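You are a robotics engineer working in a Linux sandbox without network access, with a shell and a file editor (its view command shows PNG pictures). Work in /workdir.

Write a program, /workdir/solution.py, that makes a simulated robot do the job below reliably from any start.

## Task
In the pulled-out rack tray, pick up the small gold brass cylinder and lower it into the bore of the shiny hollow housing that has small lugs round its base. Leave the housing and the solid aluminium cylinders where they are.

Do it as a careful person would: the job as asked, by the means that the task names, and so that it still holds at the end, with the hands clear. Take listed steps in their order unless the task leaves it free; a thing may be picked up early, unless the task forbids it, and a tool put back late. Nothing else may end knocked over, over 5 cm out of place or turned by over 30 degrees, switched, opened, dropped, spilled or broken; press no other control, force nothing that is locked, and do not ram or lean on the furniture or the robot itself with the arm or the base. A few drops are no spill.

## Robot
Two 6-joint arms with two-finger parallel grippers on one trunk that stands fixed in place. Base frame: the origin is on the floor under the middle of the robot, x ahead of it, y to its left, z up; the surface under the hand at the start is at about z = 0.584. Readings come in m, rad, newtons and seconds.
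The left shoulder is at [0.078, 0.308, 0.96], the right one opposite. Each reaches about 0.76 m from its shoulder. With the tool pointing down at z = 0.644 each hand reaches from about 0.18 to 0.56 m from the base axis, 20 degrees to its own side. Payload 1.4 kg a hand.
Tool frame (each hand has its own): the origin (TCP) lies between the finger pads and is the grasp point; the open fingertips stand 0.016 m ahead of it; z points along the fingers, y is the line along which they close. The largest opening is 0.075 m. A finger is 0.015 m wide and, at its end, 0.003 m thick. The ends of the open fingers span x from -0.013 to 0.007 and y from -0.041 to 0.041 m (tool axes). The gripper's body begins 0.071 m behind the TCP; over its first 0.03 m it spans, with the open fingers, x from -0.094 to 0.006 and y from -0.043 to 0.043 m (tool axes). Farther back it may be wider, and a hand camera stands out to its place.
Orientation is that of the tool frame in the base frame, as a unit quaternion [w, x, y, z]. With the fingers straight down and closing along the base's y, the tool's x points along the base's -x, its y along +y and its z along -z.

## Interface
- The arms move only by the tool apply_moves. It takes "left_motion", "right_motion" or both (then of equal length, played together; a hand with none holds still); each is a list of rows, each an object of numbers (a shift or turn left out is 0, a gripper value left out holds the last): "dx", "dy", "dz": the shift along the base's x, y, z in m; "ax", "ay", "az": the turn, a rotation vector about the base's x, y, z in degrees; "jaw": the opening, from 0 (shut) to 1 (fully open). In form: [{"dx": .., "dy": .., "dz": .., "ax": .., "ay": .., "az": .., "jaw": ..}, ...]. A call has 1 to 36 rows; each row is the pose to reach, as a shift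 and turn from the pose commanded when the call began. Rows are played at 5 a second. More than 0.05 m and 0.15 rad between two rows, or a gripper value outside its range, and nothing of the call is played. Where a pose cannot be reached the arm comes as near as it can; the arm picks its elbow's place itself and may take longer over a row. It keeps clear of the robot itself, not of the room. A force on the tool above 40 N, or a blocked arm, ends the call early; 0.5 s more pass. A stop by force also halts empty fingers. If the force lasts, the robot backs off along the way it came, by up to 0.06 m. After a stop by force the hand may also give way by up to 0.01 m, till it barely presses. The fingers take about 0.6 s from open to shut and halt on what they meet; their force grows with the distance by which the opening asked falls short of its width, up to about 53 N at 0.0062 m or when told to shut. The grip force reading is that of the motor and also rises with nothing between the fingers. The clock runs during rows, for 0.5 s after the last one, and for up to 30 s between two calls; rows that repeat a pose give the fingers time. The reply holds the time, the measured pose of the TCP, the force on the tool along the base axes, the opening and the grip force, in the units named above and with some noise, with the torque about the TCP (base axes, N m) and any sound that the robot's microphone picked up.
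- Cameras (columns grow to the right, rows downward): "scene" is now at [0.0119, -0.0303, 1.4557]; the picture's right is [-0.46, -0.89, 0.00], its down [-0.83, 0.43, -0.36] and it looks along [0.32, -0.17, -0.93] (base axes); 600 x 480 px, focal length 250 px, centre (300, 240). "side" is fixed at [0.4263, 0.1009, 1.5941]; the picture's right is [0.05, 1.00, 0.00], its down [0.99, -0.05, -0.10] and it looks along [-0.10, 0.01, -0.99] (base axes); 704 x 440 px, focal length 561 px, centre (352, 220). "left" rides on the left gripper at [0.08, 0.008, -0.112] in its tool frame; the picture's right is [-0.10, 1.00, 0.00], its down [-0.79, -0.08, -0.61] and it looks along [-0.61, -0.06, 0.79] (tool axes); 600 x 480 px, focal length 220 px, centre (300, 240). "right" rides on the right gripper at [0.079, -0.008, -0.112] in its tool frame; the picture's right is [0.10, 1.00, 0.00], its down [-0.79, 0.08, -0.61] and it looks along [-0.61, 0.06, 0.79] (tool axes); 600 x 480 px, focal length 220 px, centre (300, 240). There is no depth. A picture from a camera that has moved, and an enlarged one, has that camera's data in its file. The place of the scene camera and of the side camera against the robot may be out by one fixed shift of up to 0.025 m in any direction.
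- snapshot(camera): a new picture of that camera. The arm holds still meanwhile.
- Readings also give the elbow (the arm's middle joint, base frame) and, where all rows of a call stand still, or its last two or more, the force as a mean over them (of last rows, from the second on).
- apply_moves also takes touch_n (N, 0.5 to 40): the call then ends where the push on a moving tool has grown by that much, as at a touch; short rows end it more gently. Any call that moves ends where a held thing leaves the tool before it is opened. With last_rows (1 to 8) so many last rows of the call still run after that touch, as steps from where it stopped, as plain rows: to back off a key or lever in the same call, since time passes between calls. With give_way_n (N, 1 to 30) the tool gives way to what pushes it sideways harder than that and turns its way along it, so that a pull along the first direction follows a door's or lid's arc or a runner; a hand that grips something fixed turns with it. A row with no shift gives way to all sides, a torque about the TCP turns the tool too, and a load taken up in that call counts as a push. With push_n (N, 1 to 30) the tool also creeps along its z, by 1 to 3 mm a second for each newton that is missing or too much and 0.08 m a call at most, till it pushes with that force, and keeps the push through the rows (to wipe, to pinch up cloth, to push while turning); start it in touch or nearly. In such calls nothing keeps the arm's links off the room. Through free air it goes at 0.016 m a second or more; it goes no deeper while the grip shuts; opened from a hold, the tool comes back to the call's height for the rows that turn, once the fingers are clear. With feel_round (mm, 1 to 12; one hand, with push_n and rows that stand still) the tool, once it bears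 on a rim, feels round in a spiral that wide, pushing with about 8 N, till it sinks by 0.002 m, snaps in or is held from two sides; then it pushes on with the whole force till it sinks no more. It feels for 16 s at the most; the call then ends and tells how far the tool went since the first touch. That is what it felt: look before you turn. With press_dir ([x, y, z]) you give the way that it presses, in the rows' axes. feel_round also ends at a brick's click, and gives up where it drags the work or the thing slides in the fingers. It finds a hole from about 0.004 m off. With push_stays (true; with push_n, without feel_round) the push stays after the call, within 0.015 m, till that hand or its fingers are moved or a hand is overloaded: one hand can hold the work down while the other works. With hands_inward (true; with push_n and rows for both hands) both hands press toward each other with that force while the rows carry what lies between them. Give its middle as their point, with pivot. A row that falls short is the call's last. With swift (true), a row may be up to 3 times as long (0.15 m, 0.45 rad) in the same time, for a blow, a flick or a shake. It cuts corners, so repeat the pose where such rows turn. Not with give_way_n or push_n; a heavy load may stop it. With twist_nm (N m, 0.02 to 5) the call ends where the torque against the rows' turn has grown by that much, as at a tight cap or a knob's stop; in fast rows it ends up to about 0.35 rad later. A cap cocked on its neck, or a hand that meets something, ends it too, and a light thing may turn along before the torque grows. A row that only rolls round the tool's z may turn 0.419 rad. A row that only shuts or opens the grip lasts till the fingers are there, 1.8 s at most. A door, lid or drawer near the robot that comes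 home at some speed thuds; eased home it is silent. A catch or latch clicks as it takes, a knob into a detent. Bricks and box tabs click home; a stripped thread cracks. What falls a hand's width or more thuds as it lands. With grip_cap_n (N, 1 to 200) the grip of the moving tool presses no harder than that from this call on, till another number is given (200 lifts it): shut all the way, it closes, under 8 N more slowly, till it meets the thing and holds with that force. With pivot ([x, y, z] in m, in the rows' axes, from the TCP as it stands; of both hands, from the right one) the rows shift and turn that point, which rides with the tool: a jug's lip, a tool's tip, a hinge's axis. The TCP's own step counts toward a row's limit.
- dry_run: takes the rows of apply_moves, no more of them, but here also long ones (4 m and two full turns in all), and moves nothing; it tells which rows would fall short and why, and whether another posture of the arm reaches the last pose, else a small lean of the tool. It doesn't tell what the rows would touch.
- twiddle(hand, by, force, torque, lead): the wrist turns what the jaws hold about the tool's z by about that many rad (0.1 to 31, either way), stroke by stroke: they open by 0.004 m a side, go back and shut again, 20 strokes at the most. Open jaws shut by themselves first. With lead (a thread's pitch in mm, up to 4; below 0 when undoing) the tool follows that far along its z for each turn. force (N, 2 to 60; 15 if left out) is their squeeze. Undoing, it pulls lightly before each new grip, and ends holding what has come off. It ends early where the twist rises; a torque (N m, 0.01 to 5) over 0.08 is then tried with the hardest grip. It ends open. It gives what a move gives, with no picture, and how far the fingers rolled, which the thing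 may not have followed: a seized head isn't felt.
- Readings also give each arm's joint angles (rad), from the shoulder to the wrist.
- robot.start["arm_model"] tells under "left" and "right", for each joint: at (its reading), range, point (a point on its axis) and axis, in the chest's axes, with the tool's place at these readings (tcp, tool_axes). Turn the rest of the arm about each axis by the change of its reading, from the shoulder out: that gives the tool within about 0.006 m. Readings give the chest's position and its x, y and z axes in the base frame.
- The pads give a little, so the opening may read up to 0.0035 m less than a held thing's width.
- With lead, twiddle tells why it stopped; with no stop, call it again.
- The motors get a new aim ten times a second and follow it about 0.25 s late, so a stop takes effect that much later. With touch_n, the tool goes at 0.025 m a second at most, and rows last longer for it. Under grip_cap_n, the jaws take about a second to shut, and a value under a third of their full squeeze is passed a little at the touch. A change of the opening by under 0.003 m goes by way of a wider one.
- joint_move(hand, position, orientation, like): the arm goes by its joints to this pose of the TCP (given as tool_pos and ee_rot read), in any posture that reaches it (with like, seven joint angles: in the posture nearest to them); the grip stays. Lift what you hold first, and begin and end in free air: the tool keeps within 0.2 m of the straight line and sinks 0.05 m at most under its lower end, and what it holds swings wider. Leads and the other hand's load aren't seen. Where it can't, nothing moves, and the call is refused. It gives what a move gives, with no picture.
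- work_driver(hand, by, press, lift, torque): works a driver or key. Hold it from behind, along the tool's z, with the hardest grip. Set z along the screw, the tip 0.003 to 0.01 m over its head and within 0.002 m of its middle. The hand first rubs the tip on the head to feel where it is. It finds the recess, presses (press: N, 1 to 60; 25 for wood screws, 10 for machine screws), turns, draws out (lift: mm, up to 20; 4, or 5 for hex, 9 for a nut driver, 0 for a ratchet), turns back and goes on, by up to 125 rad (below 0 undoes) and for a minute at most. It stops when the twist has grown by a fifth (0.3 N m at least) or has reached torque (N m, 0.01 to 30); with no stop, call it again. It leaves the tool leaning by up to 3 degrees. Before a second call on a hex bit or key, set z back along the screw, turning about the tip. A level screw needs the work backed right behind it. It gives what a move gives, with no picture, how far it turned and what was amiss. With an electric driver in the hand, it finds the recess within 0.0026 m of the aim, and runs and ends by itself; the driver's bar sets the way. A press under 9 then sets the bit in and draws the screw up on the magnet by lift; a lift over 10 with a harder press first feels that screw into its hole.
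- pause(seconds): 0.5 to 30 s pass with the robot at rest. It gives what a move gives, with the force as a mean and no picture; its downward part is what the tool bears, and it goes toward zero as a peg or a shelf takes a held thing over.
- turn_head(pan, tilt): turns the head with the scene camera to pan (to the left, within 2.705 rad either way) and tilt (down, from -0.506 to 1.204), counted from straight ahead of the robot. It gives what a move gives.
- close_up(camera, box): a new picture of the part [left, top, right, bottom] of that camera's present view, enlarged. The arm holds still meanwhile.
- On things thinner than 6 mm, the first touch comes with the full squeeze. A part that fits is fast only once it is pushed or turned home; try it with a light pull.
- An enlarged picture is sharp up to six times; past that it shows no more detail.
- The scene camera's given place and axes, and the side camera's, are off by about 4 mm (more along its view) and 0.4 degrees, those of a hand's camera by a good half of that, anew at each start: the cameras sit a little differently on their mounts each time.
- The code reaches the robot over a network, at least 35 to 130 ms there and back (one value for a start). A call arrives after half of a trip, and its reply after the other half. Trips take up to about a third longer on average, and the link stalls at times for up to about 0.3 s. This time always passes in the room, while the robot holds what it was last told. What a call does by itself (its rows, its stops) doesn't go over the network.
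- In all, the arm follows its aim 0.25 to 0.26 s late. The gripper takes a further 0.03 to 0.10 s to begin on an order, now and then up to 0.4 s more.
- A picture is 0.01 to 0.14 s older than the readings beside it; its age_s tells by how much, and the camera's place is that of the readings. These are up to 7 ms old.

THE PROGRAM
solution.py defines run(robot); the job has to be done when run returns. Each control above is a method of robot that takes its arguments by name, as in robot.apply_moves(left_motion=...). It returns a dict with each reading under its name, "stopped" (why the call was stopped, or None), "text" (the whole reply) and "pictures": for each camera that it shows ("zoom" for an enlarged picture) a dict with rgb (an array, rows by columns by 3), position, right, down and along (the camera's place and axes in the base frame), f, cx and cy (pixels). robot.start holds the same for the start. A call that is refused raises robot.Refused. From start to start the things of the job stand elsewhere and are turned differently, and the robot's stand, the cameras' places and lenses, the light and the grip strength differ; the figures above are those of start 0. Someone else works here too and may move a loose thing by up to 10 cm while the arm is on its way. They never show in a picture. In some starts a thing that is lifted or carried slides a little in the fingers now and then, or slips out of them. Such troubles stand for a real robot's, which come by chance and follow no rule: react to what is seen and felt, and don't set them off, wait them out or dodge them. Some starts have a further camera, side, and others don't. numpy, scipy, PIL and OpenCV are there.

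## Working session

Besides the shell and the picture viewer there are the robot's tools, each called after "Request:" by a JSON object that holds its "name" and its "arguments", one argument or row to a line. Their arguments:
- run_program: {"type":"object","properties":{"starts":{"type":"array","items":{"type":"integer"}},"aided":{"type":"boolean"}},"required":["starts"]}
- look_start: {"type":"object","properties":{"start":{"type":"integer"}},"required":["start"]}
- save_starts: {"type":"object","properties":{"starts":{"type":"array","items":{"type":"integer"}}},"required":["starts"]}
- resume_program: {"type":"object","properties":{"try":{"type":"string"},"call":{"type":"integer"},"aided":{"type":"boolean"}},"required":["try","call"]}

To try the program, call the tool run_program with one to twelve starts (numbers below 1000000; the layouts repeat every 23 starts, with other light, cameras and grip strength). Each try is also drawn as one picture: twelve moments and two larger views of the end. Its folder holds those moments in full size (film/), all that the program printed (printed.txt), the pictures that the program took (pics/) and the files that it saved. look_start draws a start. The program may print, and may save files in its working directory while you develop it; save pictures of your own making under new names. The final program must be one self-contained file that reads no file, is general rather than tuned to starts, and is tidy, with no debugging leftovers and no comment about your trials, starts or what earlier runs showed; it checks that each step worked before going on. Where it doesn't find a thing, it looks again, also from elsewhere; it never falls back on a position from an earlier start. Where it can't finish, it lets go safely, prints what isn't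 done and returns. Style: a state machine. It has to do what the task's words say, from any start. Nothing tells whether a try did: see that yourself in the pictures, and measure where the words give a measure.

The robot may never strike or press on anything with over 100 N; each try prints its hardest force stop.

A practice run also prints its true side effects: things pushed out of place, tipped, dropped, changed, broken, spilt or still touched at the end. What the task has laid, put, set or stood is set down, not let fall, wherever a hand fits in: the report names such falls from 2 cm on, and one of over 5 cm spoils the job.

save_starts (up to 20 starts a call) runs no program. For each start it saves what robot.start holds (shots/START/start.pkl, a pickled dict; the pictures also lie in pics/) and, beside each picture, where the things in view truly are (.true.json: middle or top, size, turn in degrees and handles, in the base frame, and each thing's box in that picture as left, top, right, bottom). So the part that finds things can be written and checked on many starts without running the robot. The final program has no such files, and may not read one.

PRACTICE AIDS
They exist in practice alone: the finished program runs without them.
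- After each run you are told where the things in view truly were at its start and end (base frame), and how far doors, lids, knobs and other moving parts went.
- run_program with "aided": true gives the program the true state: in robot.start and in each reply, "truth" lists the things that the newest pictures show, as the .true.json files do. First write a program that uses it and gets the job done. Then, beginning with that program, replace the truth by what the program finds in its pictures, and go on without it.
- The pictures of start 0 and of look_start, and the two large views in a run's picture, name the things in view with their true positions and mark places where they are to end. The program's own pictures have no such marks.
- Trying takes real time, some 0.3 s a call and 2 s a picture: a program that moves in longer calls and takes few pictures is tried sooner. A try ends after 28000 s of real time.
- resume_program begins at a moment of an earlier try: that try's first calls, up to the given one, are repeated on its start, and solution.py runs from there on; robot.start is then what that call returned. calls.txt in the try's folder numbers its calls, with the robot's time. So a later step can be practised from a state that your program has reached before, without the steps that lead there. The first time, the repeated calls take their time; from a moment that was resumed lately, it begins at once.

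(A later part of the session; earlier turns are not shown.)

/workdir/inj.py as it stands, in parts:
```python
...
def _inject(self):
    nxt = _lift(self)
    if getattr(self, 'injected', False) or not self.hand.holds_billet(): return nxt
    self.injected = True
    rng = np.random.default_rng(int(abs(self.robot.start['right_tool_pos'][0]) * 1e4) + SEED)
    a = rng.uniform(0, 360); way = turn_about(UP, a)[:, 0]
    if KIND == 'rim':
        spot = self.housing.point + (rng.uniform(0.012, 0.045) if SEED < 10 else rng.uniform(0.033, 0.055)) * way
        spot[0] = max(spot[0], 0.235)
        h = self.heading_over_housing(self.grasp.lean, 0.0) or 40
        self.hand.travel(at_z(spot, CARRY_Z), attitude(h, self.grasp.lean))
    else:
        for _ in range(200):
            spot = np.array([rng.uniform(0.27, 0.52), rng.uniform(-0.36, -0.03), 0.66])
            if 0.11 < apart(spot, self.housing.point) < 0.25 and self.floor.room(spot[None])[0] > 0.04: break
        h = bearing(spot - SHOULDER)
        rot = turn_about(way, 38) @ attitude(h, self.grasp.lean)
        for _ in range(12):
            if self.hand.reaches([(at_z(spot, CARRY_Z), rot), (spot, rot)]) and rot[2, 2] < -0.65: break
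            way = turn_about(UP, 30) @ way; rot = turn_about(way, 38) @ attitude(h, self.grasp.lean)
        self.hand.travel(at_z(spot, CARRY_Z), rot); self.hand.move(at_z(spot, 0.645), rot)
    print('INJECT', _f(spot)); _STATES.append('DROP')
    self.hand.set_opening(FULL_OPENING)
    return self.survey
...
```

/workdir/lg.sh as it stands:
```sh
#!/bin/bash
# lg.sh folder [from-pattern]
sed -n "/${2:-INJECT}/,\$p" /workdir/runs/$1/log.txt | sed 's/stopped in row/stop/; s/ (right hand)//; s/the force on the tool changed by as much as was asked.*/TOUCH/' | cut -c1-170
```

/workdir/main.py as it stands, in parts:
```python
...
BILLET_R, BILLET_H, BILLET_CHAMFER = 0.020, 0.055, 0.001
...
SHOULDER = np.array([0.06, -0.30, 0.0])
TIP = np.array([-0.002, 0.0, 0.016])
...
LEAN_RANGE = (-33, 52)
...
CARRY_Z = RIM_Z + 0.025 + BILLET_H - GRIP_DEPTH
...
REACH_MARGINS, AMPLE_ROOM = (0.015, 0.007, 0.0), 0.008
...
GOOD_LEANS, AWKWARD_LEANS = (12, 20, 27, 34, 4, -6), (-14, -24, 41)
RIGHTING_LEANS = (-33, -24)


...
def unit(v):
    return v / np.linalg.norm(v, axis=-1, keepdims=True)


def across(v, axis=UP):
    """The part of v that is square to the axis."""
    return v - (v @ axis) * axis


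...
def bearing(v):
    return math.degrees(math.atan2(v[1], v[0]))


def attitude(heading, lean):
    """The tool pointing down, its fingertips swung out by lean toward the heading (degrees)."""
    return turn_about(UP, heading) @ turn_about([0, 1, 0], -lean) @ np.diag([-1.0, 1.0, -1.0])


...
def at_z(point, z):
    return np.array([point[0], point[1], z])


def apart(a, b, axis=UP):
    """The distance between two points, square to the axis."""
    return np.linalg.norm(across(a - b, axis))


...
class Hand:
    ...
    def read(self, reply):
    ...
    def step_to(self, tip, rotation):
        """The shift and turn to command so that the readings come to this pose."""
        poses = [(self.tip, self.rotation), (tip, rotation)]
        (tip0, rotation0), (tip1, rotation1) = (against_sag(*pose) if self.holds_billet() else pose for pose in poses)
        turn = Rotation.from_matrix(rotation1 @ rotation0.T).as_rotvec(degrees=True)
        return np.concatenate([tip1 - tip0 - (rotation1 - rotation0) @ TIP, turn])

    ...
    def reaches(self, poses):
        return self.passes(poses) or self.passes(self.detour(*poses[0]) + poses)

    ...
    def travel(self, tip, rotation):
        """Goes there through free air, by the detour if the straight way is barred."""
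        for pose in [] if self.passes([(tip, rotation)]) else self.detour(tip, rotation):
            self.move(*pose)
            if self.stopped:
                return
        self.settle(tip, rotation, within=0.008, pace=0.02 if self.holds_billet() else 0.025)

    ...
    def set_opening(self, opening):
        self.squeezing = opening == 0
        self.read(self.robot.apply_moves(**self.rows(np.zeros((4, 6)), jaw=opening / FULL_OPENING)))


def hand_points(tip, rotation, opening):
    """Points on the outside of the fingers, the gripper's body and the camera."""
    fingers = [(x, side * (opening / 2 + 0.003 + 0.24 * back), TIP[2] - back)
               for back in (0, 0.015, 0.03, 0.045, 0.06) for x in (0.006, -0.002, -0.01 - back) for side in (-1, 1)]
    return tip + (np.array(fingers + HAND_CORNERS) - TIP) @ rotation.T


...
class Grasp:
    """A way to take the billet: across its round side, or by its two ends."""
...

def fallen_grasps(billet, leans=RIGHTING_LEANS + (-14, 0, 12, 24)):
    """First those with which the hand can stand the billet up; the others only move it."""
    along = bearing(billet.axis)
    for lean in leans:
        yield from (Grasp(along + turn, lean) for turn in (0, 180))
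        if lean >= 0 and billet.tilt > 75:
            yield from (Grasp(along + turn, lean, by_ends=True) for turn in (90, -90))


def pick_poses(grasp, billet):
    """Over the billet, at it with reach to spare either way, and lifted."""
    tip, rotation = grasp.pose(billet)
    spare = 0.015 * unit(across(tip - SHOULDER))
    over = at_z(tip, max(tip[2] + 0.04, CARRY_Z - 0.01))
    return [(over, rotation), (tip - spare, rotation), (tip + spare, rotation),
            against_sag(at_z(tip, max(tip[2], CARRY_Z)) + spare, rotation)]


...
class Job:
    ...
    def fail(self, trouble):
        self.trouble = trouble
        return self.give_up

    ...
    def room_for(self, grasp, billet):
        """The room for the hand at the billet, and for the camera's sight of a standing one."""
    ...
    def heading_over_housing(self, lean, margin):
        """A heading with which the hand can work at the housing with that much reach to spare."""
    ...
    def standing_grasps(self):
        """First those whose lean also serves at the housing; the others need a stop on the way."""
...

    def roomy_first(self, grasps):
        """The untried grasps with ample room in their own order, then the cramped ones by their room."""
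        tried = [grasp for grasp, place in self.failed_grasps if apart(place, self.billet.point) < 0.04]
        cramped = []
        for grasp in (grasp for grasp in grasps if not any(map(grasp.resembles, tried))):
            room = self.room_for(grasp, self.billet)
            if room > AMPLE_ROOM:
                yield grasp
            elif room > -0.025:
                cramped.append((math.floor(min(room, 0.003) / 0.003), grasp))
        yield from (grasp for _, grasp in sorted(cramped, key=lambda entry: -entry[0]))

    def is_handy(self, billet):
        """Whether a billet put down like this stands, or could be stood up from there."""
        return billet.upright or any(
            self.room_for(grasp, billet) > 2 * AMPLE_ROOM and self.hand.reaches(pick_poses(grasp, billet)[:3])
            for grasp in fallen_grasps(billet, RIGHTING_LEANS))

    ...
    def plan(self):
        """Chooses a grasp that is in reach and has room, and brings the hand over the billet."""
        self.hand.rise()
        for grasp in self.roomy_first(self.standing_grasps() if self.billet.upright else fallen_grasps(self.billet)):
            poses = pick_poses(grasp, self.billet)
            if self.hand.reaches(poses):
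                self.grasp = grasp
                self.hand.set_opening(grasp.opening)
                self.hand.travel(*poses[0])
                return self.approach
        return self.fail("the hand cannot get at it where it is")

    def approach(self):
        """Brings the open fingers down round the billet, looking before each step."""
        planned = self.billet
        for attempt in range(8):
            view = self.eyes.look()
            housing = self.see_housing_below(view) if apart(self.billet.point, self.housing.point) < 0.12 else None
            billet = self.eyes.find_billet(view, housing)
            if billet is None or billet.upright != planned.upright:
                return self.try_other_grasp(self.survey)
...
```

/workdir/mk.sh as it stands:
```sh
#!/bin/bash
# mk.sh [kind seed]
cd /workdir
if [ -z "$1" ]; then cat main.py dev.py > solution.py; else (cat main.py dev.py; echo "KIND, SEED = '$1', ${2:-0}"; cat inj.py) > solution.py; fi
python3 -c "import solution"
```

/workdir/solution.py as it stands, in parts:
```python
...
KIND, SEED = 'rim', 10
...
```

Request:
{"name": "run_program", "arguments": {
  "starts": [4,1,3,10,6],
  "aided": true
}}

```text
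start 4: the program ran to its end; ended at 100 s after 158 calls; force stops 0; side effects: brass was dropped, not set down; picture: runs/021_start4/film.png
truly, at the start (base frame, m): 40 x 55 mm brass billet middle [0.586, -0.281, 0.611], turned 78.0 degrees; machined housing middle [0.339, -0.178, 0.612], turned 150.0 degrees; plywood offcut middle [0.409, -0.618, 0.977], turned -180.0 degrees; 89 x 160 mm aluminium billet middle [0.504, -0.59, 0.841], turned -160.0 degrees
truly, at the end (base frame, m): 40 x 55 mm brass billet middle [0.229, -0.231, 0.604], turned 115.0 degrees; machined housing middle [0.342, -0.178, 0.612], turned 150.0 degrees; 120 x 57 mm aluminium disc middle [0.7, -0.128, 0.612], turned -175.0 degrees; plywood offcut middle [0.409, -0.618, 0.977], turned -180.0 degrees; 89 x 160 mm aluminium billet middle [0.504, -0.59, 0.841], turned -160.0 degrees
truly, parts that move: upper middle rack drawer slides from 0 (shut) to 527 (open) mm: 527 at the start, 527 to 527 on the way, 527 at the end; upper middle drawer runner slides from 0 (shut) to 266 (open) mm: 263.5 at the start, 263.5 to 263.5 on the way, 263.5 at the end
make_room survey plan approach plan approach grip lift DROP survey plan approach grip survey plan approach plan give_up withdraw

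Not done: the brass cylinder was not seen seated in the housing's bore, because the hand cannot get at it where it is.

start 1: the program ran to its end; ended at 76 s after 219 calls; force stops 0; side effects: brass was dropped, not set down; picture: runs/021_start1/film.png
truly, at the start (base frame, m): 40 x 55 mm brass billet middle [0.427, -0.151, 0.611], turned -98.0 degrees; machined housing middle [0.232, -0.109, 0.612], turned 75.0 degrees; plywood offcut middle [0.409, -0.618, 0.977], turned -180.0 degrees; 89 x 160 mm aluminium billet middle [0.504, -0.59, 0.841], turned -160.0 degrees
truly, at the end (base frame, m): 40 x 55 mm brass billet middle [0.199, -0.024, 0.604], turned 172.0 degrees; machined housing middle [0.232, -0.11, 0.612], turned 75.0 degrees; 120 x 57 mm aluminium disc middle [0.643, -0.054, 0.612], turned -175.0 degrees; plywood offcut middle [0.409, -0.618, 0.977], turned -180.0 degrees; 89 x 160 mm aluminium billet middle [0.504, -0.59, 0.841], turned -160.0 degrees
truly, parts that move: upper middle rack drawer slides from 0 (shut) to 527 (open) mm: 527 at the start, 527 to 527 on the way, 527 at the end
make_room survey inspect plan approach grip lift DROP survey inspect plan approach plan give_up withdraw

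Not done: the brass cylinder was not seen seated in the housing's bore, because the hand cannot get at it where it is.

start 3: the program ran to its end; ended at 235 s after 290 calls; force stops 0; side effects: none; picture: runs/021_start3/film.png
truly, at the start (base frame, m): 40 x 55 mm brass billet middle [0.479, -0.009, 0.611], turned 152.0 degrees; machined housing middle [0.287, -0.122, 0.612], turned 42.0 degrees; plywood offcut middle [0.459, -0.618, 0.977], turned 180.0 degrees; 120 x 57 mm aluminium disc middle [0.597, -0.054, 0.612], turned -175.0 degrees; 89 x 160 mm aluminium billet middle [0.554, -0.59, 0.841], turned -160.0 degrees
truly, at the end (base frame, m): 40 x 55 mm brass billet middle [0.289, -0.12, 0.624], turned -86.0 degrees; machined housing middle [0.287, -0.122, 0.612], turned 42.0 degrees; 120 x 57 mm aluminium disc middle [0.597, -0.054, 0.612], turned -175.0 degrees; plywood offcut middle [0.459, -0.618, 0.977], turned 180.0 degrees
truly, parts that move: upper middle rack drawer slides from 0 (shut) to 527 (open) mm: 527 at the start, 527 to 527 on the way, 527 at the end; upper middle drawer runner slides from 0 (shut) to 266 (open) mm: 263.5 at the start, 263.5 to 263.5 on the way, 263.5 at the end
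make_room survey plan approach grip lift survey plan approach grip lift DROP survey plan approach plan approach grip lift survey plan approach grip lift put_down survey plan approach plan approach grip lift put_down survey plan approach grip lift carry align insert release verify withdraw
#44 stopped in row 6 (right hand): the held thing left the tool; the commanded pose is now the measured one
#129 stopped in row 9 (right hand): the held thing left the tool; the commanded pose is now the measured one
Done: the brass cylinder stands in the housing's bore.

start 10: the program ran to its end; ended at 97 s after 127 calls; force stops 0; side effects: brass was dropped, not set down; picture: runs/021_start10/film.png
truly, at the start (base frame, m): 40 x 55 mm brass billet middle [0.478, -0.181, 0.611], turned -58.0 degrees; machined housing middle [0.292, -0.079, 0.612], turned 75.0 degrees; plywood offcut middle [0.459, -0.618, 0.977], turned 180.0 degrees; 89 x 160 mm aluminium billet middle [0.554, -0.59, 0.841], turned -160.0 degrees
truly, at the end (base frame, m): 40 x 55 mm brass billet middle [0.252, -0.021, 0.616], turned 121.0 degrees; machined housing middle [0.298, -0.088, 0.612], turned 78.0 degrees; 120 x 57 mm aluminium disc middle [0.67, -0.054, 0.612], turned -175.0 degrees; plywood offcut middle [0.459, -0.618, 0.977], turned 180.0 degrees
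truly, parts that move: upper middle rack drawer slides from 0 (shut) to 527 (open) mm: 527 at the start, 527 to 527 on the way, 527 at the end
make_room survey plan approach grip lift DROP survey plan approach plan approach plan approach survey plan give_up withdraw

Not done: the brass cylinder was not seen seated in the housing's bore, because the hand cannot get at it where it is.

start 6: the program ran to its end; ended at 170 s after 199 calls; force stops 0; side effects: none; picture: runs/021_start6/film.png
truly, at the start (base frame, m): 40 x 55 mm brass billet middle [0.553, -0.051, 0.611], turned 87.0 degrees; machined housing middle [0.435, -0.083, 0.612], turned -44.0 degrees; plywood offcut middle [0.409, -0.618, 0.977], turned 180.0 degrees; 89 x 160 mm aluminium billet middle [0.504, -0.59, 0.841], turned -160.0 degrees
truly, at the end (base frame, m): 40 x 55 mm brass billet middle [0.432, -0.086, 0.623], turned 114.0 degrees; machined housing middle [0.434, -0.084, 0.612], turned -44.0 degrees; 120 x 57 mm aluminium disc middle [0.7, -0.145, 0.612], turned -175.0 degrees; plywood offcut middle [0.409, -0.618, 0.977], turned 180.0 degrees
truly, parts that move: upper middle rack drawer slides from 0 (shut) to 527 (open) mm: 527 at the start, 527 to 527 on the way, 527 at the end; upper middle drawer runner slides from 0 (shut) to 266 (open) mm: 263.5 at the start, 263.5 to 263.5 on the way, 263.5 at the end
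make_room survey plan approach grip lift DROP survey plan approach grip lift put_down survey plan approach grip lift put_down survey plan approach grip lift carry align insert release verify withdraw

Done: the brass cylinder stands in the housing's bore.
```

```bash
cd /workdir && ./lg.sh 021_start4 | grep -v "find_housing" | sed -n 7,50p | cut -c1-140; echo ------; ./lg.sh 021_start10 | grep -v "find_housing" | sed -n 5,40p | cut -c1-140
```

```text
    find_billet right None
  #49 t47.3 d[-37.6, -31.6, -4.4] a[-6.4, 20.1, 14.4]  -> [365.0, -198.0, 914.8] w0.0743 F[-1.8, -1.1, 0.2] 
    truth [([0.229, -0.232, 0.604], 90, 115.0), ([0.341, -0.177, 0.612], 0, 150.0)]
    find_billet right p[230.1, -234.1, 599.0] ax[50.6, 26.9, 0.6] sup 1.00
plan (call 53) 
  #55 t51.5 d[0.0, 0.0, 0.0] a[0.0, 0.0, 0.0]  -> [365.1, -198.3, 914.7] w0.0635 F[-1.7, -0.2, 0.8] 
  #57 t54.4 d[-126.2, -31.1, -202.7] a[2.3, -4.4, 3.6]  -> [241.9, -230.7, 714.1] w0.0635 F[-0.4, -0.1, 1.8] 
approach (call 57) Grasp(heading=28.042258125884096, lean=-14, by_ends=False)
    truth [([0.229, -0.232, 0.604], 90, 115.0), ([0.341, -0.177, 0.612], 0, 150.0)]
    find_billet right p[228.7, -229.2, 600.6] ax[50.5, 27.0, 0.3] sup 1.00
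  #60 t57.0 d[-4.4, 6.2, -63.4] a[0.7, -0.6, 0.2]  -> [234.1, -227.2, 650.4] w0.0635 F[-1.7, -1.4, 3.2] 
  #61 t58.0 d[3.4, 2.7, 0.3] a[0.4, -0.2, -0.4]  -> [237.7, -223.6, 649.6] w0.0635 F[-1.8, -0.8, 1.6] 
    truth [([0.229, -0.232, 0.604], 90, 115.0), ([0.341, -0.177, 0.612], 0, 150.0)]
    find_billet right p[229.6, -229.1, 600.1] ax[-50.5, -27.0, 0.9] sup 0.86
  #64 t60.8 d[0.6, -0.9, -42.6] a[-0.2, -0.0, -0.0] T -> [237.6, -223.4, 609.0] w0.0635 F[-1.9, -0.3, 4.9] 
  #65 t61.6 d[0.7, -1.1, -2.0] a[-0.1, -0.2, 0.1] T -> [237.3, -223.5, 606.5] w0.0635 F[-0.9, -0.3, 2.5] 
    truth [([0.229, -0.232, 0.604], 90, 115.0), ([0.341, -0.177, 0.612], 0, 150.0)]
    find_billet right p[230.1, -230.2, 600.9] ax[-50.6, -26.9, 0.4] sup 0.96
grip (call 67) 
  #68 t63.9 d[0.0, 0.0, 0.0] a[0.0, 0.0, 0.0]  -> [237.2, -223.1, 606.5] w0.0606 F[-0.6, -1.0, 1.9] 
  #69 t65.2 d[0.0, 0.0, 0.0] a[0.0, 0.0, 0.0]  -> [238.5, -222.9, 606.2] w0.0639 F[0.0, -0.6, 1.7] 
survey (call 69) 
  #70 t67.7 d[0.0, 0.0, 115.8] a[0.0, 0.0, 0.0]  -> [239.3, -223.2, 717.3] w0.0639 F[1.6, 0.4, -2.5] 
  #71 t69.2 d[0.0, 0.0, 0.0] a[0.0, 0.0, 0.0]  -> [238.2, -223.8, 717.9] w0.075 F[0.7, 1.2, -1.9] 
  #73 t72.3 d[159.8, 53.5, 198.1] a[4.4, -13.6, -18.1]  -> [397.5, -170.7, 919.0] w0.075 F[-5.8, -0.4, -0.3] 
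    truth [([0.229, -0.232, 0.604], 90, 115.0), ([0.342, -0.178, 0.612], 0, 150.0)]
    find_billet right None
  #77 t76.3 d[-34.2, -27.8, -3.3] a[-6.0, 19.8, 14.7]  -> [364.1, -197.4, 914.2] w0.075 F[-2.8, -0.8, -0.3] 
    truth [([0.229, -0.232, 0.604], 90, 115.0), ([0.342, -0.178, 0.612], 0, 150.0)]
    find_billet right p[230.3, -233.7, 598.5] ax[50.6, 26.9, 0.6] sup 1.00
plan (call 81) 
  #113 t82.4 d[0.0, 0.0, 0.0] a[0.0, 0.0, 0.0]  -> [362.9, -197.9, 913.6] w0.0638 F[-4.0, -1.1, -0.6] 
  #115 t85.3 d[-119.3, -28.7, -203.1] a[-6.1, 12.0, 3.5]  -> [248.6, -227.5, 714.3] w0.0638 F[0.4, 0.3, 1.7] 
approach (call 115) Grasp(heading=27.964276173591063, lean=-33, by_ends=False)
    truth [([0.229, -0.232, 0.604], 90, 115.0), ([0.342, -0.178, 0.612], 0, 150.0)]
    find_billet right p[226.2, -228.5, 601.2] ax[-50.7, -26.7, 0.4] sup 1.00
  #118 t87.7 d[-9.1, 6.0, -64.5] a[-0.1, -0.5, -0.2]  -> [236.6, -223.5, 650.4] w0.0638 F[-2.2, -1.0, 2.4] 
  #119 t88.7 d[2.9, 2.0, -0.6] a[0.7, -0.4, -0.5]  -> [239.7, -220.4, 648.1] w0.0638 F[-0.7, -0.8, 0.1] 
    truth [([0.229, -0.232, 0.604], 90, 115.0), ([0.342, -0.178, 0.612], 0, 150.0)]
    find_billet right p[227.6, -229.6, 600.8] ax[-50.8, -26.6, 0.7] sup 1.00
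  #122 t91.6 d[1.1, -2.3, -41.8] a[-0.2, 0.0, -0.2] T -> [238.5, -222.2, 647.1] w0.0638 F[-0.7, 0.3, 0.8] stop 9: TOUCH
    truth [([0.229, -0.231, 0.604], 90, 115.0), ([0.342, -0.178, 0.612], 0, 150.0)]
    find_billet right p[227.8, -230.0, 600.8] ax[-50.8, -26.4, 0.6] sup 1.00
plan (call 124) 
------
  #36 t34.9 d[141.9, -98.5, 191.3] a[-5.6, 12.0, -32.7]  -> [400.0, -160.1, 924.7] w0.0749 F[1.5, 0.5, -0.2] 
  #37 t35.9 d[-2.0, -10.2, -8.7] a[-1.0, 1.9, 0.0]  -> [399.3, -169.6, 919.6] w0.0749 F[-1.1, -0.2, 1.0] 
    truth [([0.252, -0.021, 0.616], 57, 121.0), ([0.298, -0.088, 0.612], 0, 78.0)]
    find_billet right p[244.9, -40.7, 608.4] ax[-19.0, 45.0, 30.0] sup 0.91
plan (call 43) 
  #49 t40.1 d[0.0, 0.0, 0.0] a[0.0, 0.0, 0.0]  -> [399.3, -169.9, 919.3] w0.0637 F[0.2, 0.4, 1.0] 
  #51 t44.2 d[-158.0, 137.4, -207.3] a[7.5, 14.1, -75.7]  -> [244.3, -34.2, 709.9] w0.0637 F[1.1, -0.9, 1.7] 
approach (call 51) Grasp(heading=293.5599631400042, lean=-14, by_ends=False)
    truth [([0.252, -0.021, 0.616], 57, 121.0), ([0.298, -0.088, 0.612], 0, 78.0)]
    find_billet right p[247.6, -19.2, 612.8] ax[-19.7, 45.0, 29.5] sup 0.90
  #55 t48.4 d[-1.4, 24.5, -35.9] a[-0.8, -0.2, 0.0]  -> [237.2, -9.7, 675.1] w0.0637 F[-0.9, -0.9, 2.6] 
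  #56 t49.4 d[5.7, -0.0, -1.1] a[-0.3, -0.2, -0.4]  -> [242.8, -8.3, 673.5] w0.0637 F[-1.7, -0.3, 1.9] 
    truth [([0.252, -0.021, 0.616], 57, 121.0), ([0.298, -0.088, 0.612], 0, 78.0)]
    find_billet right p[249.7, -19.1, 613.7] ax[-19.5, 44.8, 30.0] sup 0.82
  #60 t54.1 d[2.6, -1.7, -46.2] a[-0.1, 0.1, -0.1] T -> [242.5, -11.1, 656.0] w0.0637 F[0.7, -0.2, 0.4] stop 9: TOUCH
    truth [([0.252, -0.021, 0.616], 57, 121.0), ([0.298, -0.088, 0.612], 0, 78.0)]
    find_billet right p[247.8, -17.6, 614.0] ax[-19.8, 44.6, 30.1] sup 0.79
plan (call 62) 
  #63 t57.7 d[0.0, 0.0, 65.9] a[0.0, 0.0, 0.0]  -> [243.7, -9.9, 717.1] w0.0637 F[2.6, 0.0, -2.3] 
  #67 t59.4 d[0.0, 0.0, 0.0] a[0.0, 0.0, 0.0]  -> [243.7, -9.9, 717.1] w0.0637 F[1.9, 1.1, -2.7] 
  #69 t61.1 d[2.6, -4.2, -6.6] a[15.8, 4.6, 0.7]  -> [249.9, -12.1, 716.1] w0.0637 F[-0.1, -0.3, 1.5] 
approach (call 69) Grasp(heading=293.9368811822369, lean=-33, by_ends=False)
    truth [([0.252, -0.021, 0.616], 57, 121.0), ([0.298, -0.088, 0.612], 0, 78.0)]
    find_billet right p[249.9, -19.6, 612.7] ax[-19.5, 44.8, 30.0] sup 0.88
  #73 t65.3 d[-3.1, -2.5, -44.0] a[0.3, 1.4, 0.1]  -> [243.4, -16.0, 670.4] w0.0637 F[-1.2, 0.9, 2.0] 
  #74 t66.3 d[3.4, 1.4, 1.7] a[0.5, -0.7, 0.1]  -> [245.9, -14.5, 671.3] w0.0637 F[-1.4, 0.6, 1.4] 
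    truth [([0.252, -0.021, 0.616], 57, 121.0), ([0.298, -0.088, 0.612], 0, 78.0)]
    find_billet right p[249.0, -18.6, 613.5] ax[-19.6, 44.7, 30.1] sup 0.89
  #78 t71.2 d[1.6, -0.6, -45.6] a[0.2, -0.1, -0.3] T -> [243.8, -13.5, 653.6] w0.0637 F[-0.8, -0.1, 0.1] stop 10: TOUCH
    truth [([0.252, -0.021, 0.616], 57, 121.0), ([0.298, -0.088, 0.612], 0, 78.0)]
    find_billet right p[247.8, -17.9, 613.4] ax[-19.7, 44.8, 29.9] sup 0.88
plan (call 80) 
  #81 t73.9 d[0.0, 0.0, 66.5] a[0.0, 0.0, 0.0]  -> [243.5, -13.5, 715.4] w0.0637 F[0.8, 0.1, -2.6] 
  #91 t76.3 d[0.0, 0.0, 0.0] a[0.0, 0.0, 0.0]  -> [243.5, -13.5, 715.4] w0.0637 F[0.9, 0.8, -3.2] 
  #93 t78.8 d[-0.8, 7.4, -3.4] a[-32.7, -15.8, 0.2]  -> [243.5, -9.1, 712.9] w0.0637 F[0.0, -2.0, -2.3] 
approach (call 93) Grasp(heading=293.70885246820205, lean=0, by_ends=False)
```

```bash
cd /workdir && python3 - <<'EOF'
s=open('main.py').read()
def rep(a,b,n=1):
    global s
    assert s.count(a)==n,(s.count(a),a)
    s=s.replace(a,b)
i=s.index('    def roomy_first'); j=s.index('    def is_handy')
s=s[:i]+'''    def choose_grasp(self):
        """The first untried grasp with room and reach to spare, else the roomiest in reach, else None."""
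        billet = self.billet
        tried = [grasp for grasp, place in self.failed_grasps if apart(place, billet.point) < 0.04]
        tight = []
        for grasp in self.standing_grasps() if billet.upright else fallen_grasps(billet):
            room = self.room_for(grasp, billet)
            if room < -0.025 or any(map(grasp.resembles, tried)):
                continue
            if room > AMPLE_ROOM and self.hand.reaches(pick_poses(grasp, billet)):
                return grasp
            tight.append((min(room, AMPLE_ROOM) // 0.003, grasp))
        tight.sort(key=lambda entry: -entry[0])
        return next((grasp for _, grasp in tight if self.hand.reaches(pick_poses(grasp, billet, 0.002))), None)

'''+s[j:]
i=s.index('        for grasp in self.roomy_first'); j=s.index('    def approach')
s=s[:i]+'''        self.grasp = self.choose_grasp()
        if self.grasp is None:
            return self.fail("the hand cannot get at it where it is")
        self.hand.set_opening(self.grasp.opening)
        self.hand.travel(*pick_poses(self.grasp, self.billet)[0])
        return self.approach

'''+s[j:]
rep('def pick_poses(grasp, billet):','def pick_poses(grasp, billet, margin=REACH_MARGINS[0]):')
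rep('spare = 0.015 * unit(across(tip - SHOULDER))','spare = margin * unit(across(tip - SHOULDER))')
i=s.index('def hand_points'); j=s.index('    return tip + (np.array(fingers')
s=s[:i]+'''def hand_points(tip, rotation, opening):
    """Points on the fingers as they are open and as they shut, on the gripper's body and on the camera."""
    fingers = [(x, side * y, TIP[2] - back)
               for back in (0, 0.015, 0.03, 0.045, 0.06) for x in (0.006, -0.002, -0.01 - back) for side in (-1, 1)
               for y in (BILLET_R, opening / 2 + 0.003 + 0.24 * back)]
'''+s[j:]
open('main.py','w').write(s)
EOF
./mk.sh; echo ok
```

```text
ok
```

Request:
{"name": "run_program", "arguments": {
  "starts": [27,28,29,30,31,32,34,46,47,48],
  "aided": true
}}

```text
start 27: the program ran to its end; ended at 58 s after 86 calls; force stops 0; side effects: none; picture: runs/022_start27/film.png
truly, at the start (base frame, m): 40 x 55 mm brass billet middle [0.586, -0.281, 0.611], turned 78.0 degrees; machined housing middle [0.339, -0.178, 0.612], turned 150.0 degrees; plywood offcut middle [0.409, -0.618, 0.977], turned -180.0 degrees; 89 x 160 mm aluminium billet middle [0.504, -0.59, 0.841], turned -160.0 degrees
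truly, at the end (base frame, m): 40 x 55 mm brass billet middle [0.336, -0.179, 0.623], turned 97.0 degrees; machined housing middle [0.339, -0.178, 0.612], turned 150.0 degrees; plywood offcut middle [0.409, -0.618, 0.977], turned -180.0 degrees; 120 x 57 mm aluminium disc middle [0.7, -0.128, 0.612], turned -175.0 degrees; 89 x 160 mm aluminium billet middle [0.504, -0.59, 0.841], turned -160.0 degrees
truly, parts that move: upper middle rack drawer slides from 0 (shut) to 527 (open) mm: 527 at the start, 527 to 527 on the way, 527 at the end; upper middle drawer runner slides from 0 (shut) to 266 (open) mm: 263.5 at the start, 263.5 to 263.5 on the way, 263.5 at the end
make_room survey plan approach grip lift carry align insert release verify withdraw

Done: the brass cylinder stands in the housing's bore.

start 28: the program ran to its end; ended at 62 s after 85 calls; force stops 0; side effects: none; picture: runs/022_start28/film.png
truly, at the start (base frame, m): 40 x 55 mm brass billet middle [0.445, -0.122, 0.611], turned -131.0 degrees; machined housing middle [0.293, -0.189, 0.612], turned -167.0 degrees; plywood offcut middle [0.409, -0.618, 0.977], turned -180.0 degrees; 89 x 160 mm aluminium billet middle [0.504, -0.59, 0.841], turned -160.0 degrees
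truly, at the end (base frame, m): 40 x 55 mm brass billet middle [0.294, -0.189, 0.624], turned -103.0 degrees; machined housing middle [0.293, -0.189, 0.612], turned -167.0 degrees; plywood offcut middle [0.409, -0.618, 0.977], turned -180.0 degrees; 120 x 57 mm aluminium disc middle [0.7, -0.102, 0.612], turned -175.0 degrees; 89 x 160 mm aluminium billet middle [0.504, -0.59, 0.841], turned -160.0 degrees
truly, parts that move: upper middle rack drawer slides from 0 (shut) to 527 (open) mm: 527 at the start, 527 to 527 on the way, 527 at the end; upper middle drawer runner slides from 0 (shut) to 266 (open) mm: 263.5 at the start, 263.5 to 263.5 on the way, 263.5 at the end
make_room survey plan approach plan approach grip lift carry align insert release verify withdraw

Done: the brass cylinder stands in the housing's bore.

start 29: the program ran to its end; ended at 61 s after 93 calls; force stops 0; side effects: none; picture: runs/022_start29/film.png
truly, at the start (base frame, m): 40 x 55 mm brass billet middle [0.553, -0.051, 0.611], turned 87.0 degrees; machined housing middle [0.435, -0.083, 0.612], turned -44.0 degrees; plywood offcut middle [0.409, -0.618, 0.977], turned 180.0 degrees; 89 x 160 mm aluminium billet middle [0.504, -0.59, 0.841], turned -160.0 degrees
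truly, at the end (base frame, m): 40 x 55 mm brass billet middle [0.439, -0.079, 0.623], turned 90.0 degrees; machined housing middle [0.435, -0.083, 0.612], turned -44.0 degrees; 120 x 57 mm aluminium disc middle [0.7, -0.145, 0.612], turned -175.0 degrees; plywood offcut middle [0.409, -0.618, 0.977], turned 180.0 degrees
truly, parts that move: upper middle rack drawer slides from 0 (shut) to 527 (open) mm: 527 at the start, 527 to 527 on the way, 527 at the end
make_room survey plan approach grip lift carry align insert release verify withdraw

Done: the brass cylinder stands in the housing's bore.

start 30: the program ran to its end; ended at 55 s after 77 calls; force stops 0; side effects: none; picture: runs/022_start30/film.png
truly, at the start (base frame, m): 40 x 55 mm brass billet middle [0.575, -0.122, 0.611], turned 90.0 degrees; machined housing middle [0.421, -0.078, 0.612], turned -163.0 degrees; plywood offcut middle [0.459, -0.618, 0.977], turned 180.0 degrees; 89 x 160 mm aluminium billet middle [0.554, -0.59, 0.841], turned -160.0 degrees
truly, at the end (base frame, m): 40 x 55 mm brass billet middle [0.424, -0.077, 0.624], turned 101.0 degrees; machined housing middle [0.421, -0.078, 0.612], turned -163.0 degrees; plywood offcut middle [0.459, -0.618, 0.977], turned 180.0 degrees
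truly, parts that move: upper middle rack drawer slides from 0 (shut) to 527 (open) mm: 527 at the start, 527 to 527 on the way, 527 at the end
make_room survey plan approach grip lift carry align insert release verify withdraw

Done: the brass cylinder stands in the housing's bore.

start 31: the program ran to its end; ended at 166 s after 191 calls; force stops 0; side effects: none; picture: runs/022_start31/film.png
truly, at the start (base frame, m): 40 x 55 mm brass billet middle [0.509, -0.248, 0.611], turned -151.0 degrees; machined housing middle [0.317, -0.096, 0.612], turned 18.0 degrees; 89 x 160 mm aluminium billet middle [0.504, -0.59, 0.841], turned -160.0 degrees; plywood offcut middle [0.409, -0.618, 0.977], turned 180.0 degrees; upper middle rack drawer middle [0.7, -0.256, 0.576], slid to 0.527 (shut 0.0, open 0.527); 120 x 57 mm aluminium disc middle [0.7, -0.187, 0.612], turned -175.0 degrees
truly, at the end (base frame, m): 40 x 55 mm brass billet middle [0.318, -0.097, 0.624], turned 33.0 degrees; machined housing middle [0.317, -0.096, 0.612], turned 18.0 degrees; 120 x 57 mm aluminium disc middle [0.7, -0.187, 0.612], turned -175.0 degrees; plywood offcut middle [0.409, -0.618, 0.977], turned 180.0 degrees; 89 x 160 mm aluminium billet middle [0.504, -0.59, 0.841], turned -160.0 degrees
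truly, parts that move: upper middle rack drawer slides from 0 (shut) to 527 (open) mm: 527 at the start, 527 to 527 on the way, 527 at the end; upper middle drawer runner slides from 0 (shut) to 266 (open) mm: 263.5 at the start, 263.5 to 263.5 on the way, 263.5 at the end
make_room survey plan approach plan approach grip lift carry survey plan approach grip lift put_down survey plan approach grip lift put_down survey plan approach grip lift carry align insert release verify withdraw
#43 stopped in row 13 (right hand): the held thing left the tool; the commanded pose is now the measured one
#90 heard: thud | stopped in row 11 (right hand): the held thing left the tool; the commanded pose is now the meas
Done: the brass cylinder stands in the housing's bore.

start 32: the program ran to its end; ended at 50 s after 56 calls; force stops 0; side effects: none; picture: runs/022_start32/film.png
truly, at the start (base frame, m): 40 x 55 mm brass billet middle [0.537, -0.092, 0.611], turned -63.0 degrees; machined housing middle [0.417, -0.107, 0.612], turned 9.0 degrees; 89 x 160 mm aluminium billet middle [0.504, -0.59, 0.841], turned -160.0 degrees; plywood offcut middle [0.409, -0.618, 0.977], turned 180.0 degrees; upper middle rack drawer middle [0.7, -0.256, 0.576], slid to 0.527 (shut 0.0, open 0.527)
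truly, at the end (base frame, m): 40 x 55 mm brass billet middle [0.416, -0.106, 0.624], turned -58.0 degrees; machined housing middle [0.417, -0.107, 0.612], turned 9.0 degrees; plywood offcut middle [0.409, -0.618, 0.977], turned 180.0 degrees
truly, parts that move: upper middle rack drawer slides from 0 (shut) to 527 (open) mm: 527 at the start, 527 to 527 on the way, 527 at the end
make_room survey plan approach grip lift carry align insert release verify withdraw

Done: the brass cylinder stands in the housing's bore.

start 34: the program ran to its end; ended at 52 s after 55 calls; force stops 0; side effects: none; picture: runs/022_start34/film.png
truly, at the start (base frame, m): 40 x 55 mm brass billet middle [0.52, -0.184, 0.611], turned 153.0 degrees; machined housing middle [0.411, -0.256, 0.612], turned 75.0 degrees; 89 x 160 mm aluminium billet middle [0.504, -0.64, 0.841], turned -160.0 degrees; plywood offcut middle [0.409, -0.668, 0.977], turned -180.0 degrees
truly, at the end (base frame, m): 40 x 55 mm brass billet middle [0.41, -0.257, 0.624], turned 146.0 degrees; machined housing middle [0.411, -0.256, 0.612], turned 75.0 degrees; 120 x 57 mm aluminium disc middle [0.7, -0.194, 0.612], turned -175.0 degrees
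truly, parts that move: upper middle rack drawer slides from 0 (shut) to 527 (open) mm: 527 at the start, 527 to 527 on the way, 527 at the end
make_room survey plan approach grip lift carry align insert release verify withdraw

Done: the brass cylinder stands in the housing's bore.

start 46: the program ran to its end; ended at 58 s after 87 calls; force stops 0; side effects: none; picture: runs/022_start46/film.png
truly, at the start (base frame, m): 40 x 55 mm brass billet middle [0.553, -0.042, 0.611], turned 65.0 degrees; machined housing middle [0.376, -0.139, 0.612], turned 155.0 degrees; plywood offcut middle [0.409, -0.618, 0.977], turned 180.0 degrees; 89 x 160 mm aluminium billet middle [0.504, -0.59, 0.841], turned -160.0 degrees
truly, at the end (base frame, m): 40 x 55 mm brass billet middle [0.376, -0.138, 0.624], turned 66.0 degrees; machined housing middle [0.376, -0.139, 0.612], turned 155.0 degrees; plywood offcut middle [0.409, -0.618, 0.977], turned 180.0 degrees; 89 x 160 mm aluminium billet middle [0.504, -0.59, 0.841], turned -160.0 degrees
truly, parts that move: upper middle rack drawer slides from 0 (shut) to 527 (open) mm: 527 at the start, 527 to 527 on the way, 527 at the end
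make_room survey plan approach grip lift carry align insert release verify withdraw

Done: the brass cylinder stands in the housing's bore.

start 47: the program ran to its end; ended at 77 s after 244 calls; force stops 0; side effects: none; picture: runs/022_start47/film.png
truly, at the start (base frame, m): 40 x 55 mm brass billet middle [0.427, -0.151, 0.611], turned -98.0 degrees; machined housing middle [0.232, -0.109, 0.612], turned 75.0 degrees; plywood offcut middle [0.409, -0.618, 0.977], turned -180.0 degrees; 89 x 160 mm aluminium billet middle [0.504, -0.59, 0.841], turned -160.0 degrees; 120 x 57 mm aluminium disc middle [0.643, -0.054, 0.612], turned -175.0 degrees
truly, at the end (base frame, m): 40 x 55 mm brass billet middle [0.232, -0.113, 0.623], turned -58.0 degrees; machined housing middle [0.232, -0.109, 0.612], turned 75.0 degrees; 120 x 57 mm aluminium disc middle [0.643, -0.054, 0.612], turned -175.0 degrees; plywood offcut middle [0.409, -0.618, 0.977], turned -180.0 degrees; 89 x 160 mm aluminium billet middle [0.504, -0.59, 0.841], turned -160.0 degrees
truly, parts that move: upper middle rack drawer slides from 0 (shut) to 527 (open) mm: 527 at the start, 527 to 527 on the way, 527 at the end
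make_room survey inspect plan approach plan approach grip lift carry align insert release verify withdraw

Done: the brass cylinder stands in the housing's bore.

start 48: the program ran to its end; ended at 74 s after 82 calls; force stops 0; side effects: none; picture: runs/022_start48/film.png
truly, at the start (base frame, m): 40 x 55 mm brass billet middle [0.435, -0.014, 0.611], turned 61.0 degrees; machined housing middle [0.311, -0.079, 0.612], turned -40.0 degrees; 120 x 57 mm aluminium disc middle [0.585, -0.054, 0.612], turned -175.0 degrees; plywood offcut middle [0.409, -0.618, 0.977], turned 180.0 degrees; 89 x 160 mm aluminium billet middle [0.504, -0.59, 0.841], turned -160.0 degrees
truly, at the end (base frame, m): 40 x 55 mm brass billet middle [0.31, -0.081, 0.624], turned 55.0 degrees; machined housing middle [0.311, -0.079, 0.612], turned -40.0 degrees; 120 x 57 mm aluminium disc middle [0.585, -0.054, 0.612], turned -175.0 degrees; plywood offcut middle [0.409, -0.618, 0.977], turned 180.0 degrees
truly, parts that move: upper middle rack drawer slides from 0 (shut) to 527 (open) mm: 527 at the start, 527 to 527 on the way, 527 at the end
make_room survey plan approach grip lift survey plan approach grip lift carry align insert release verify withdraw
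#23 stopped in row 6 (right hand): the held thing left the tool; the commanded pose is now the measured one
Done: the brass cylinder stands in the housing's bore.
```

```bash
cd /workdir && ./lg.sh 022_start31 "^grip" | grep -v "find_housing" | cut -c1-150 | grep -v "find_billet" | sed -n 1,62p
```

```text
grip (call 35) 
  #36 t29.5 d[0.0, 0.0, 0.0] a[0.0, 0.0, 0.0]  -> [445.5, -256.5, 637.2] w0.0394 F[-0.6, 0.2, 2.5] 
lift (call 36) 
  #37 t31.3 d[17.5, 2.0, 30.7] a[0.4, -3.3, -0.0]  -> [440.1, -256.4, 645.5] w0.0394 F[0.8, -0.5, -8.4] 
  #38 t33.3 d[5.6, -0.1, 76.3] a[-0.1, -0.7, -0.0]  -> [449.3, -255.4, 722.3] w0.0394 F[3.4, 0.3, -8.2] 
    truth [([0.453, -0.254, 0.695], 0, -148.0), ([0.317, -0.096, 0.612], 0, 18.0)]
    follow_billet right p[453.0, -253.6, 692.7] ax[3.3, -1.6, 57.2] sup 0.93
    foot-rim [151.0, -159.6, 25.3] angle 3.7 held [2.4, 0.5, 29.8] [-26.3, -0.1, -96.5]
carry (call 40) 
  #43 t37.2 d[-159.5, 165.7, -7.2] a[-2.2, -0.0, 34.9]  -> [306.4, -89.7, 730.8] w0.0002 F[-1.0, -0.5, -1.3] stop 13: the held thing left the tool; th
survey (call 43) 
  #44 t39.0 d[0.0, 0.0, 0.0] a[0.0, 0.0, 0.0]  -> [306.6, -89.6, 731.0] w0.0749 F[-1.5, -1.4, 0.2] 
  #46 t41.6 d[91.4, -80.7, 185.0] a[-6.6, 13.2, -30.4]  -> [396.3, -167.7, 915.8] w0.0749 F[-8.1, -2.3, -2.2] 
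    truth [([0.236, -0.336, 0.604], 90, 60.0), ([0.317, -0.096, 0.612], 0, 18.0)]
  #50 t45.0 d[-33.0, -30.8, -0.1] a[-6.2, 19.3, 14.2]  -> [365.4, -198.7, 916.3] w0.0749 F[-1.2, -0.6, 0.7] 
    truth [([0.236, -0.336, 0.604], 90, 60.0), ([0.317, -0.096, 0.612], 0, 18.0)]
plan (call 54) 
  #70 t49.5 d[0.0, 0.0, 0.0] a[0.0, 0.0, 0.0]  -> [365.4, -198.8, 916.2] w0.0749 F[-2.8, -0.4, 0.7] 
  #72 t52.7 d[-151.6, -133.8, -204.3] a[17.6, -9.7, 32.2]  -> [216.5, -334.0, 711.1] w0.0749 F[1.0, 2.1, 1.3] 
approach (call 72) Grasp(heading=57.71320475694915, lean=0, by_ends=True)
    truth [([0.236, -0.336, 0.604], 90, 60.0), ([0.317, -0.096, 0.612], 0, 18.0)]
  #75 t55.7 d[12.6, 2.4, -58.4] a[-0.3, -2.9, 2.9]  -> [227.1, -331.8, 652.9] w0.0749 F[0.6, -1.3, 1.6] 
    truth [([0.236, -0.336, 0.604], 90, 60.0), ([0.317, -0.096, 0.612], 0, 18.0)]
  #78 t59.3 d[3.2, -2.6, -45.2] a[-0.5, -0.1, 0.6] T -> [228.1, -332.9, 607.7] w0.0749 F[-1.0, 0.1, 2.0] 
  #79 t60.1 d[2.2, -1.5, 0.0] a[-0.3, -0.4, 0.2] T -> [232.1, -334.7, 607.3] w0.0749 F[0.6, 0.6, 0.7] 
    truth [([0.236, -0.336, 0.604], 90, 60.0), ([0.317, -0.096, 0.612], 0, 18.0)]
grip (call 81) 
  #82 t62.7 d[0.0, 0.0, 0.0] a[0.0, 0.0, 0.0]  -> [232.3, -334.3, 607.3] w0.0547 F[0.9, -0.1, 1.4] 
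lift (call 82) 
  #83 t64.1 d[7.7, -1.4, 14.2] a[-0.3, -1.4, 0.0]  -> [238.9, -334.7, 617.4] w0.0547 F[-0.1, 1.6, -4.6] 
  #84 t66.3 d[-6.9, 0.4, 104.3] a[-0.2, 1.4, -0.2]  -> [232.5, -332.1, 721.1] w0.0546 F[2.4, -1.3, -8.6] 
    truth [([0.233, -0.334, 0.704], 90, 59.0), ([0.317, -0.096, 0.612], 0, 18.0)]
    follow_billet right p[231.1, -331.4, 701.4] ax[-50.4, 27.0, 4.0] sup 0.91
    foot-rim [-46.0, -250.4, 59.4] angle 86.0 held [0.2, 0.4, 19.8] [0.8, 100.0, -1.1]
put_down (call 86) 
  #90 t70.0 d[154.2, 116.5, 10.7] a[-0.7, -2.7, -47.4]  -> [387.6, -220.8, 737.3] w0.0 F[1.5, 0.3, -0.3] heard: thud | stop 11: the held thing left th
  #91 t71.8 d[0.0, 0.0, 0.0] a[0.0, 0.0, 0.0]  -> [387.1, -221.2, 737.0] w0.0749 F[-0.1, 0.0, 0.6] 
survey (call 91) 
  #92 t73.2 d[0.0, 0.0, 0.0] a[0.0, 0.0, 0.0]  -> [387.1, -221.2, 737.0] w0.0749 F[-0.6, 0.1, -0.2] 
  #94 t75.7 d[10.9, 50.9, 179.0] a[-1.4, 1.3, -4.4]  -> [397.5, -170.6, 913.0] w0.0749 F[-1.7, -1.1, -1.2] 
    truth [([0.383, -0.229, 0.604], 90, -150.0), ([0.317, -0.096, 0.612], 0, 18.0)]
plan (call 100) 
  #102 t80.1 d[0.0, 0.0, 0.0] a[0.0, 0.0, 0.0]  -> [397.1, -170.7, 913.4] w0.0637 F[-0.8, -0.4, -1.2] 
  #104 t84.0 d[-21.3, -64.7, -202.9] a[13.6, 31.3, -66.5]  -> [378.1, -235.5, 717.1] w0.0637 F[-3.4, 1.1, 2.6] 
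approach (call 104) Grasp(heading=301.7431660596754, lean=-33, by_ends=False)
    truth [([0.383, -0.229, 0.604], 90, -150.0), ([0.317, -0.096, 0.612], 0, 18.0)]
  #107 t87.0 d[11.6, -0.3, -57.2] a[1.3, 0.6, -2.1]  -> [388.1, -235.2, 658.8] w0.0637 F[-2.4, 0.7, 2.4] 
    truth [([0.383, -0.229, 0.604], 90, -150.0), ([0.317, -0.096, 0.612], 0, 18.0)]
  #110 t90.6 d[3.1, -4.3, -43.4] a[-0.2, -0.2, -0.3] T -> [391.9, -239.3, 616.9] w0.0637 F[-2.7, 0.1, 2.9] 
    truth [([0.383, -0.229, 0.604], 90, -150.0), ([0.317, -0.096, 0.612], 0, 18.0)]
grip (call 112) 
  #113 t92.6 d[0.0, 0.0, 0.0] a[0.0, 0.0, 0.0]  -> [390.8, -239.8, 617.0] w0.0397 F[-1.5, 0.6, 2.3] 
lift (call 113) 
  #114 t94.2 d[14.7, 3.0, 25.3] a[0.6, -2.7, -0.0]  -> [395.9, -240.4, 618.7] w0.0397 F[1.3, -0.3, -8.5] 
  #115 t96.4 d[-5.3, 0.6, 101.3] a[1.0, 2.1, -0.6]  -> [400.0, -242.9, 715.6] w0.0397 F[2.7, -0.3, -8.6] 
  #116 t97.4 d[-9.6, 3.3, 4.1] a[1.3, 1.8, -0.3]  -> [390.5, -240.9, 719.0] w0.0397 F[4.3, -0.9, -8.3] 
    truth [([0.382, -0.231, 0.704], 89, -144.0), ([0.317, -0.096, 0.612], 0, 18.0)]
    follow_billet right p[384.9, -230.1, 712.0] ax[-29.0, 49.4, 2.4] sup 0.73
    foot-rim [98.2, -161.2, 70.9] angle 87.6 held [6.4, 0.6, 12.5] [86.3, -0.8, 50.5]
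put_down (call 118) 
  #121 t103.5 d[47.2, 81.8, 1.8] a[-33.3, -86.9, 61.8]  -> [413.7, -160.7, 724.6] w0.0397 F[0.8, 0.2, -3.3] 
  #122 t104.7 d[22.1, -1.8, -8.4] a[1.2, -8.5, 2.2]  -> [432.0, -161.2, 710.3] w0.0397 F[-0.7, 1.0, -2.1] 
```

```bash
cd /workdir && python3 - <<'EOF'
s=open('main.py').read()
def rep(a,b,n=1):
    global s
    assert s.count(a)==n,(s.count(a),a)
    s=s.replace(a,b)
i=s.index('def fallen_grasps'); j=s.index('def pick_poses')
s=s[:i]+'''def righting_grasps(billet):
    """The grasps with which the hand can stand a fallen billet up."""
    return [Grasp(bearing(billet.axis) + turn, lean) for lean in (LEAN_RANGE[0], -24) for turn in (0, 180)]


def shifting_grasps(billet):
    """The grasps that only serve to move a fallen billet to a better place."""
    turns = (0, 180, 90, -90) if billet.tilt > 75 else (0, 180)
    return [Grasp(bearing(billet.axis) + turn, lean, by_ends=abs(turn) == 90)
            for lean in (0, -14, 12, 24, -24, -33, 36) for turn in turns]


'''+s[j:]
rep('RIGHTING_LEANS = (-33, -24)\n','')
rep('for grasp in fallen_grasps(billet, RIGHTING_LEANS))','for grasp in righting_grasps(billet))')
rep('if billet.upright else fallen_grasps(billet):','if billet.upright else righting_grasps(billet) + shifting_grasps(billet):')
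open('main.py','w').write(s)
s=open('inj.py').read()
rep('''    else:
        for _ in range(200):''','''    elif KIND == 'carry':
        h = self.heading_over_housing(self.grasp.lean, 0.0) or 40
        step = self.hand.step_to(at_z(self.housing.point, CARRY_Z), attitude(h, self.grasp.lean))
        n = int(np.clip(math.ceil(max(np.linalg.norm(step[:3]) / 0.02, np.linalg.norm(step[3:]) / 5)), 1, 35))
        sh = np.linspace(0, 1, n + 1)[1:]; sh = sh - 0.06 * np.sin(2 * math.pi * sh)
        rows = self.hand.rows(np.outer(sh, step)); k = int(n * rng.uniform(0.3, 0.75))
        for r in rows['right_motion'][k:]: r['jaw'] = 0.7
        self.hand.read(self.robot.apply_moves(**rows)); spot = np.array([k, n, 0]) / 1e3
    else:
        for _ in range(200):''')
open('inj.py','w').write(s)
EOF
./mk.sh carry 0
```

```text
(no output)
```

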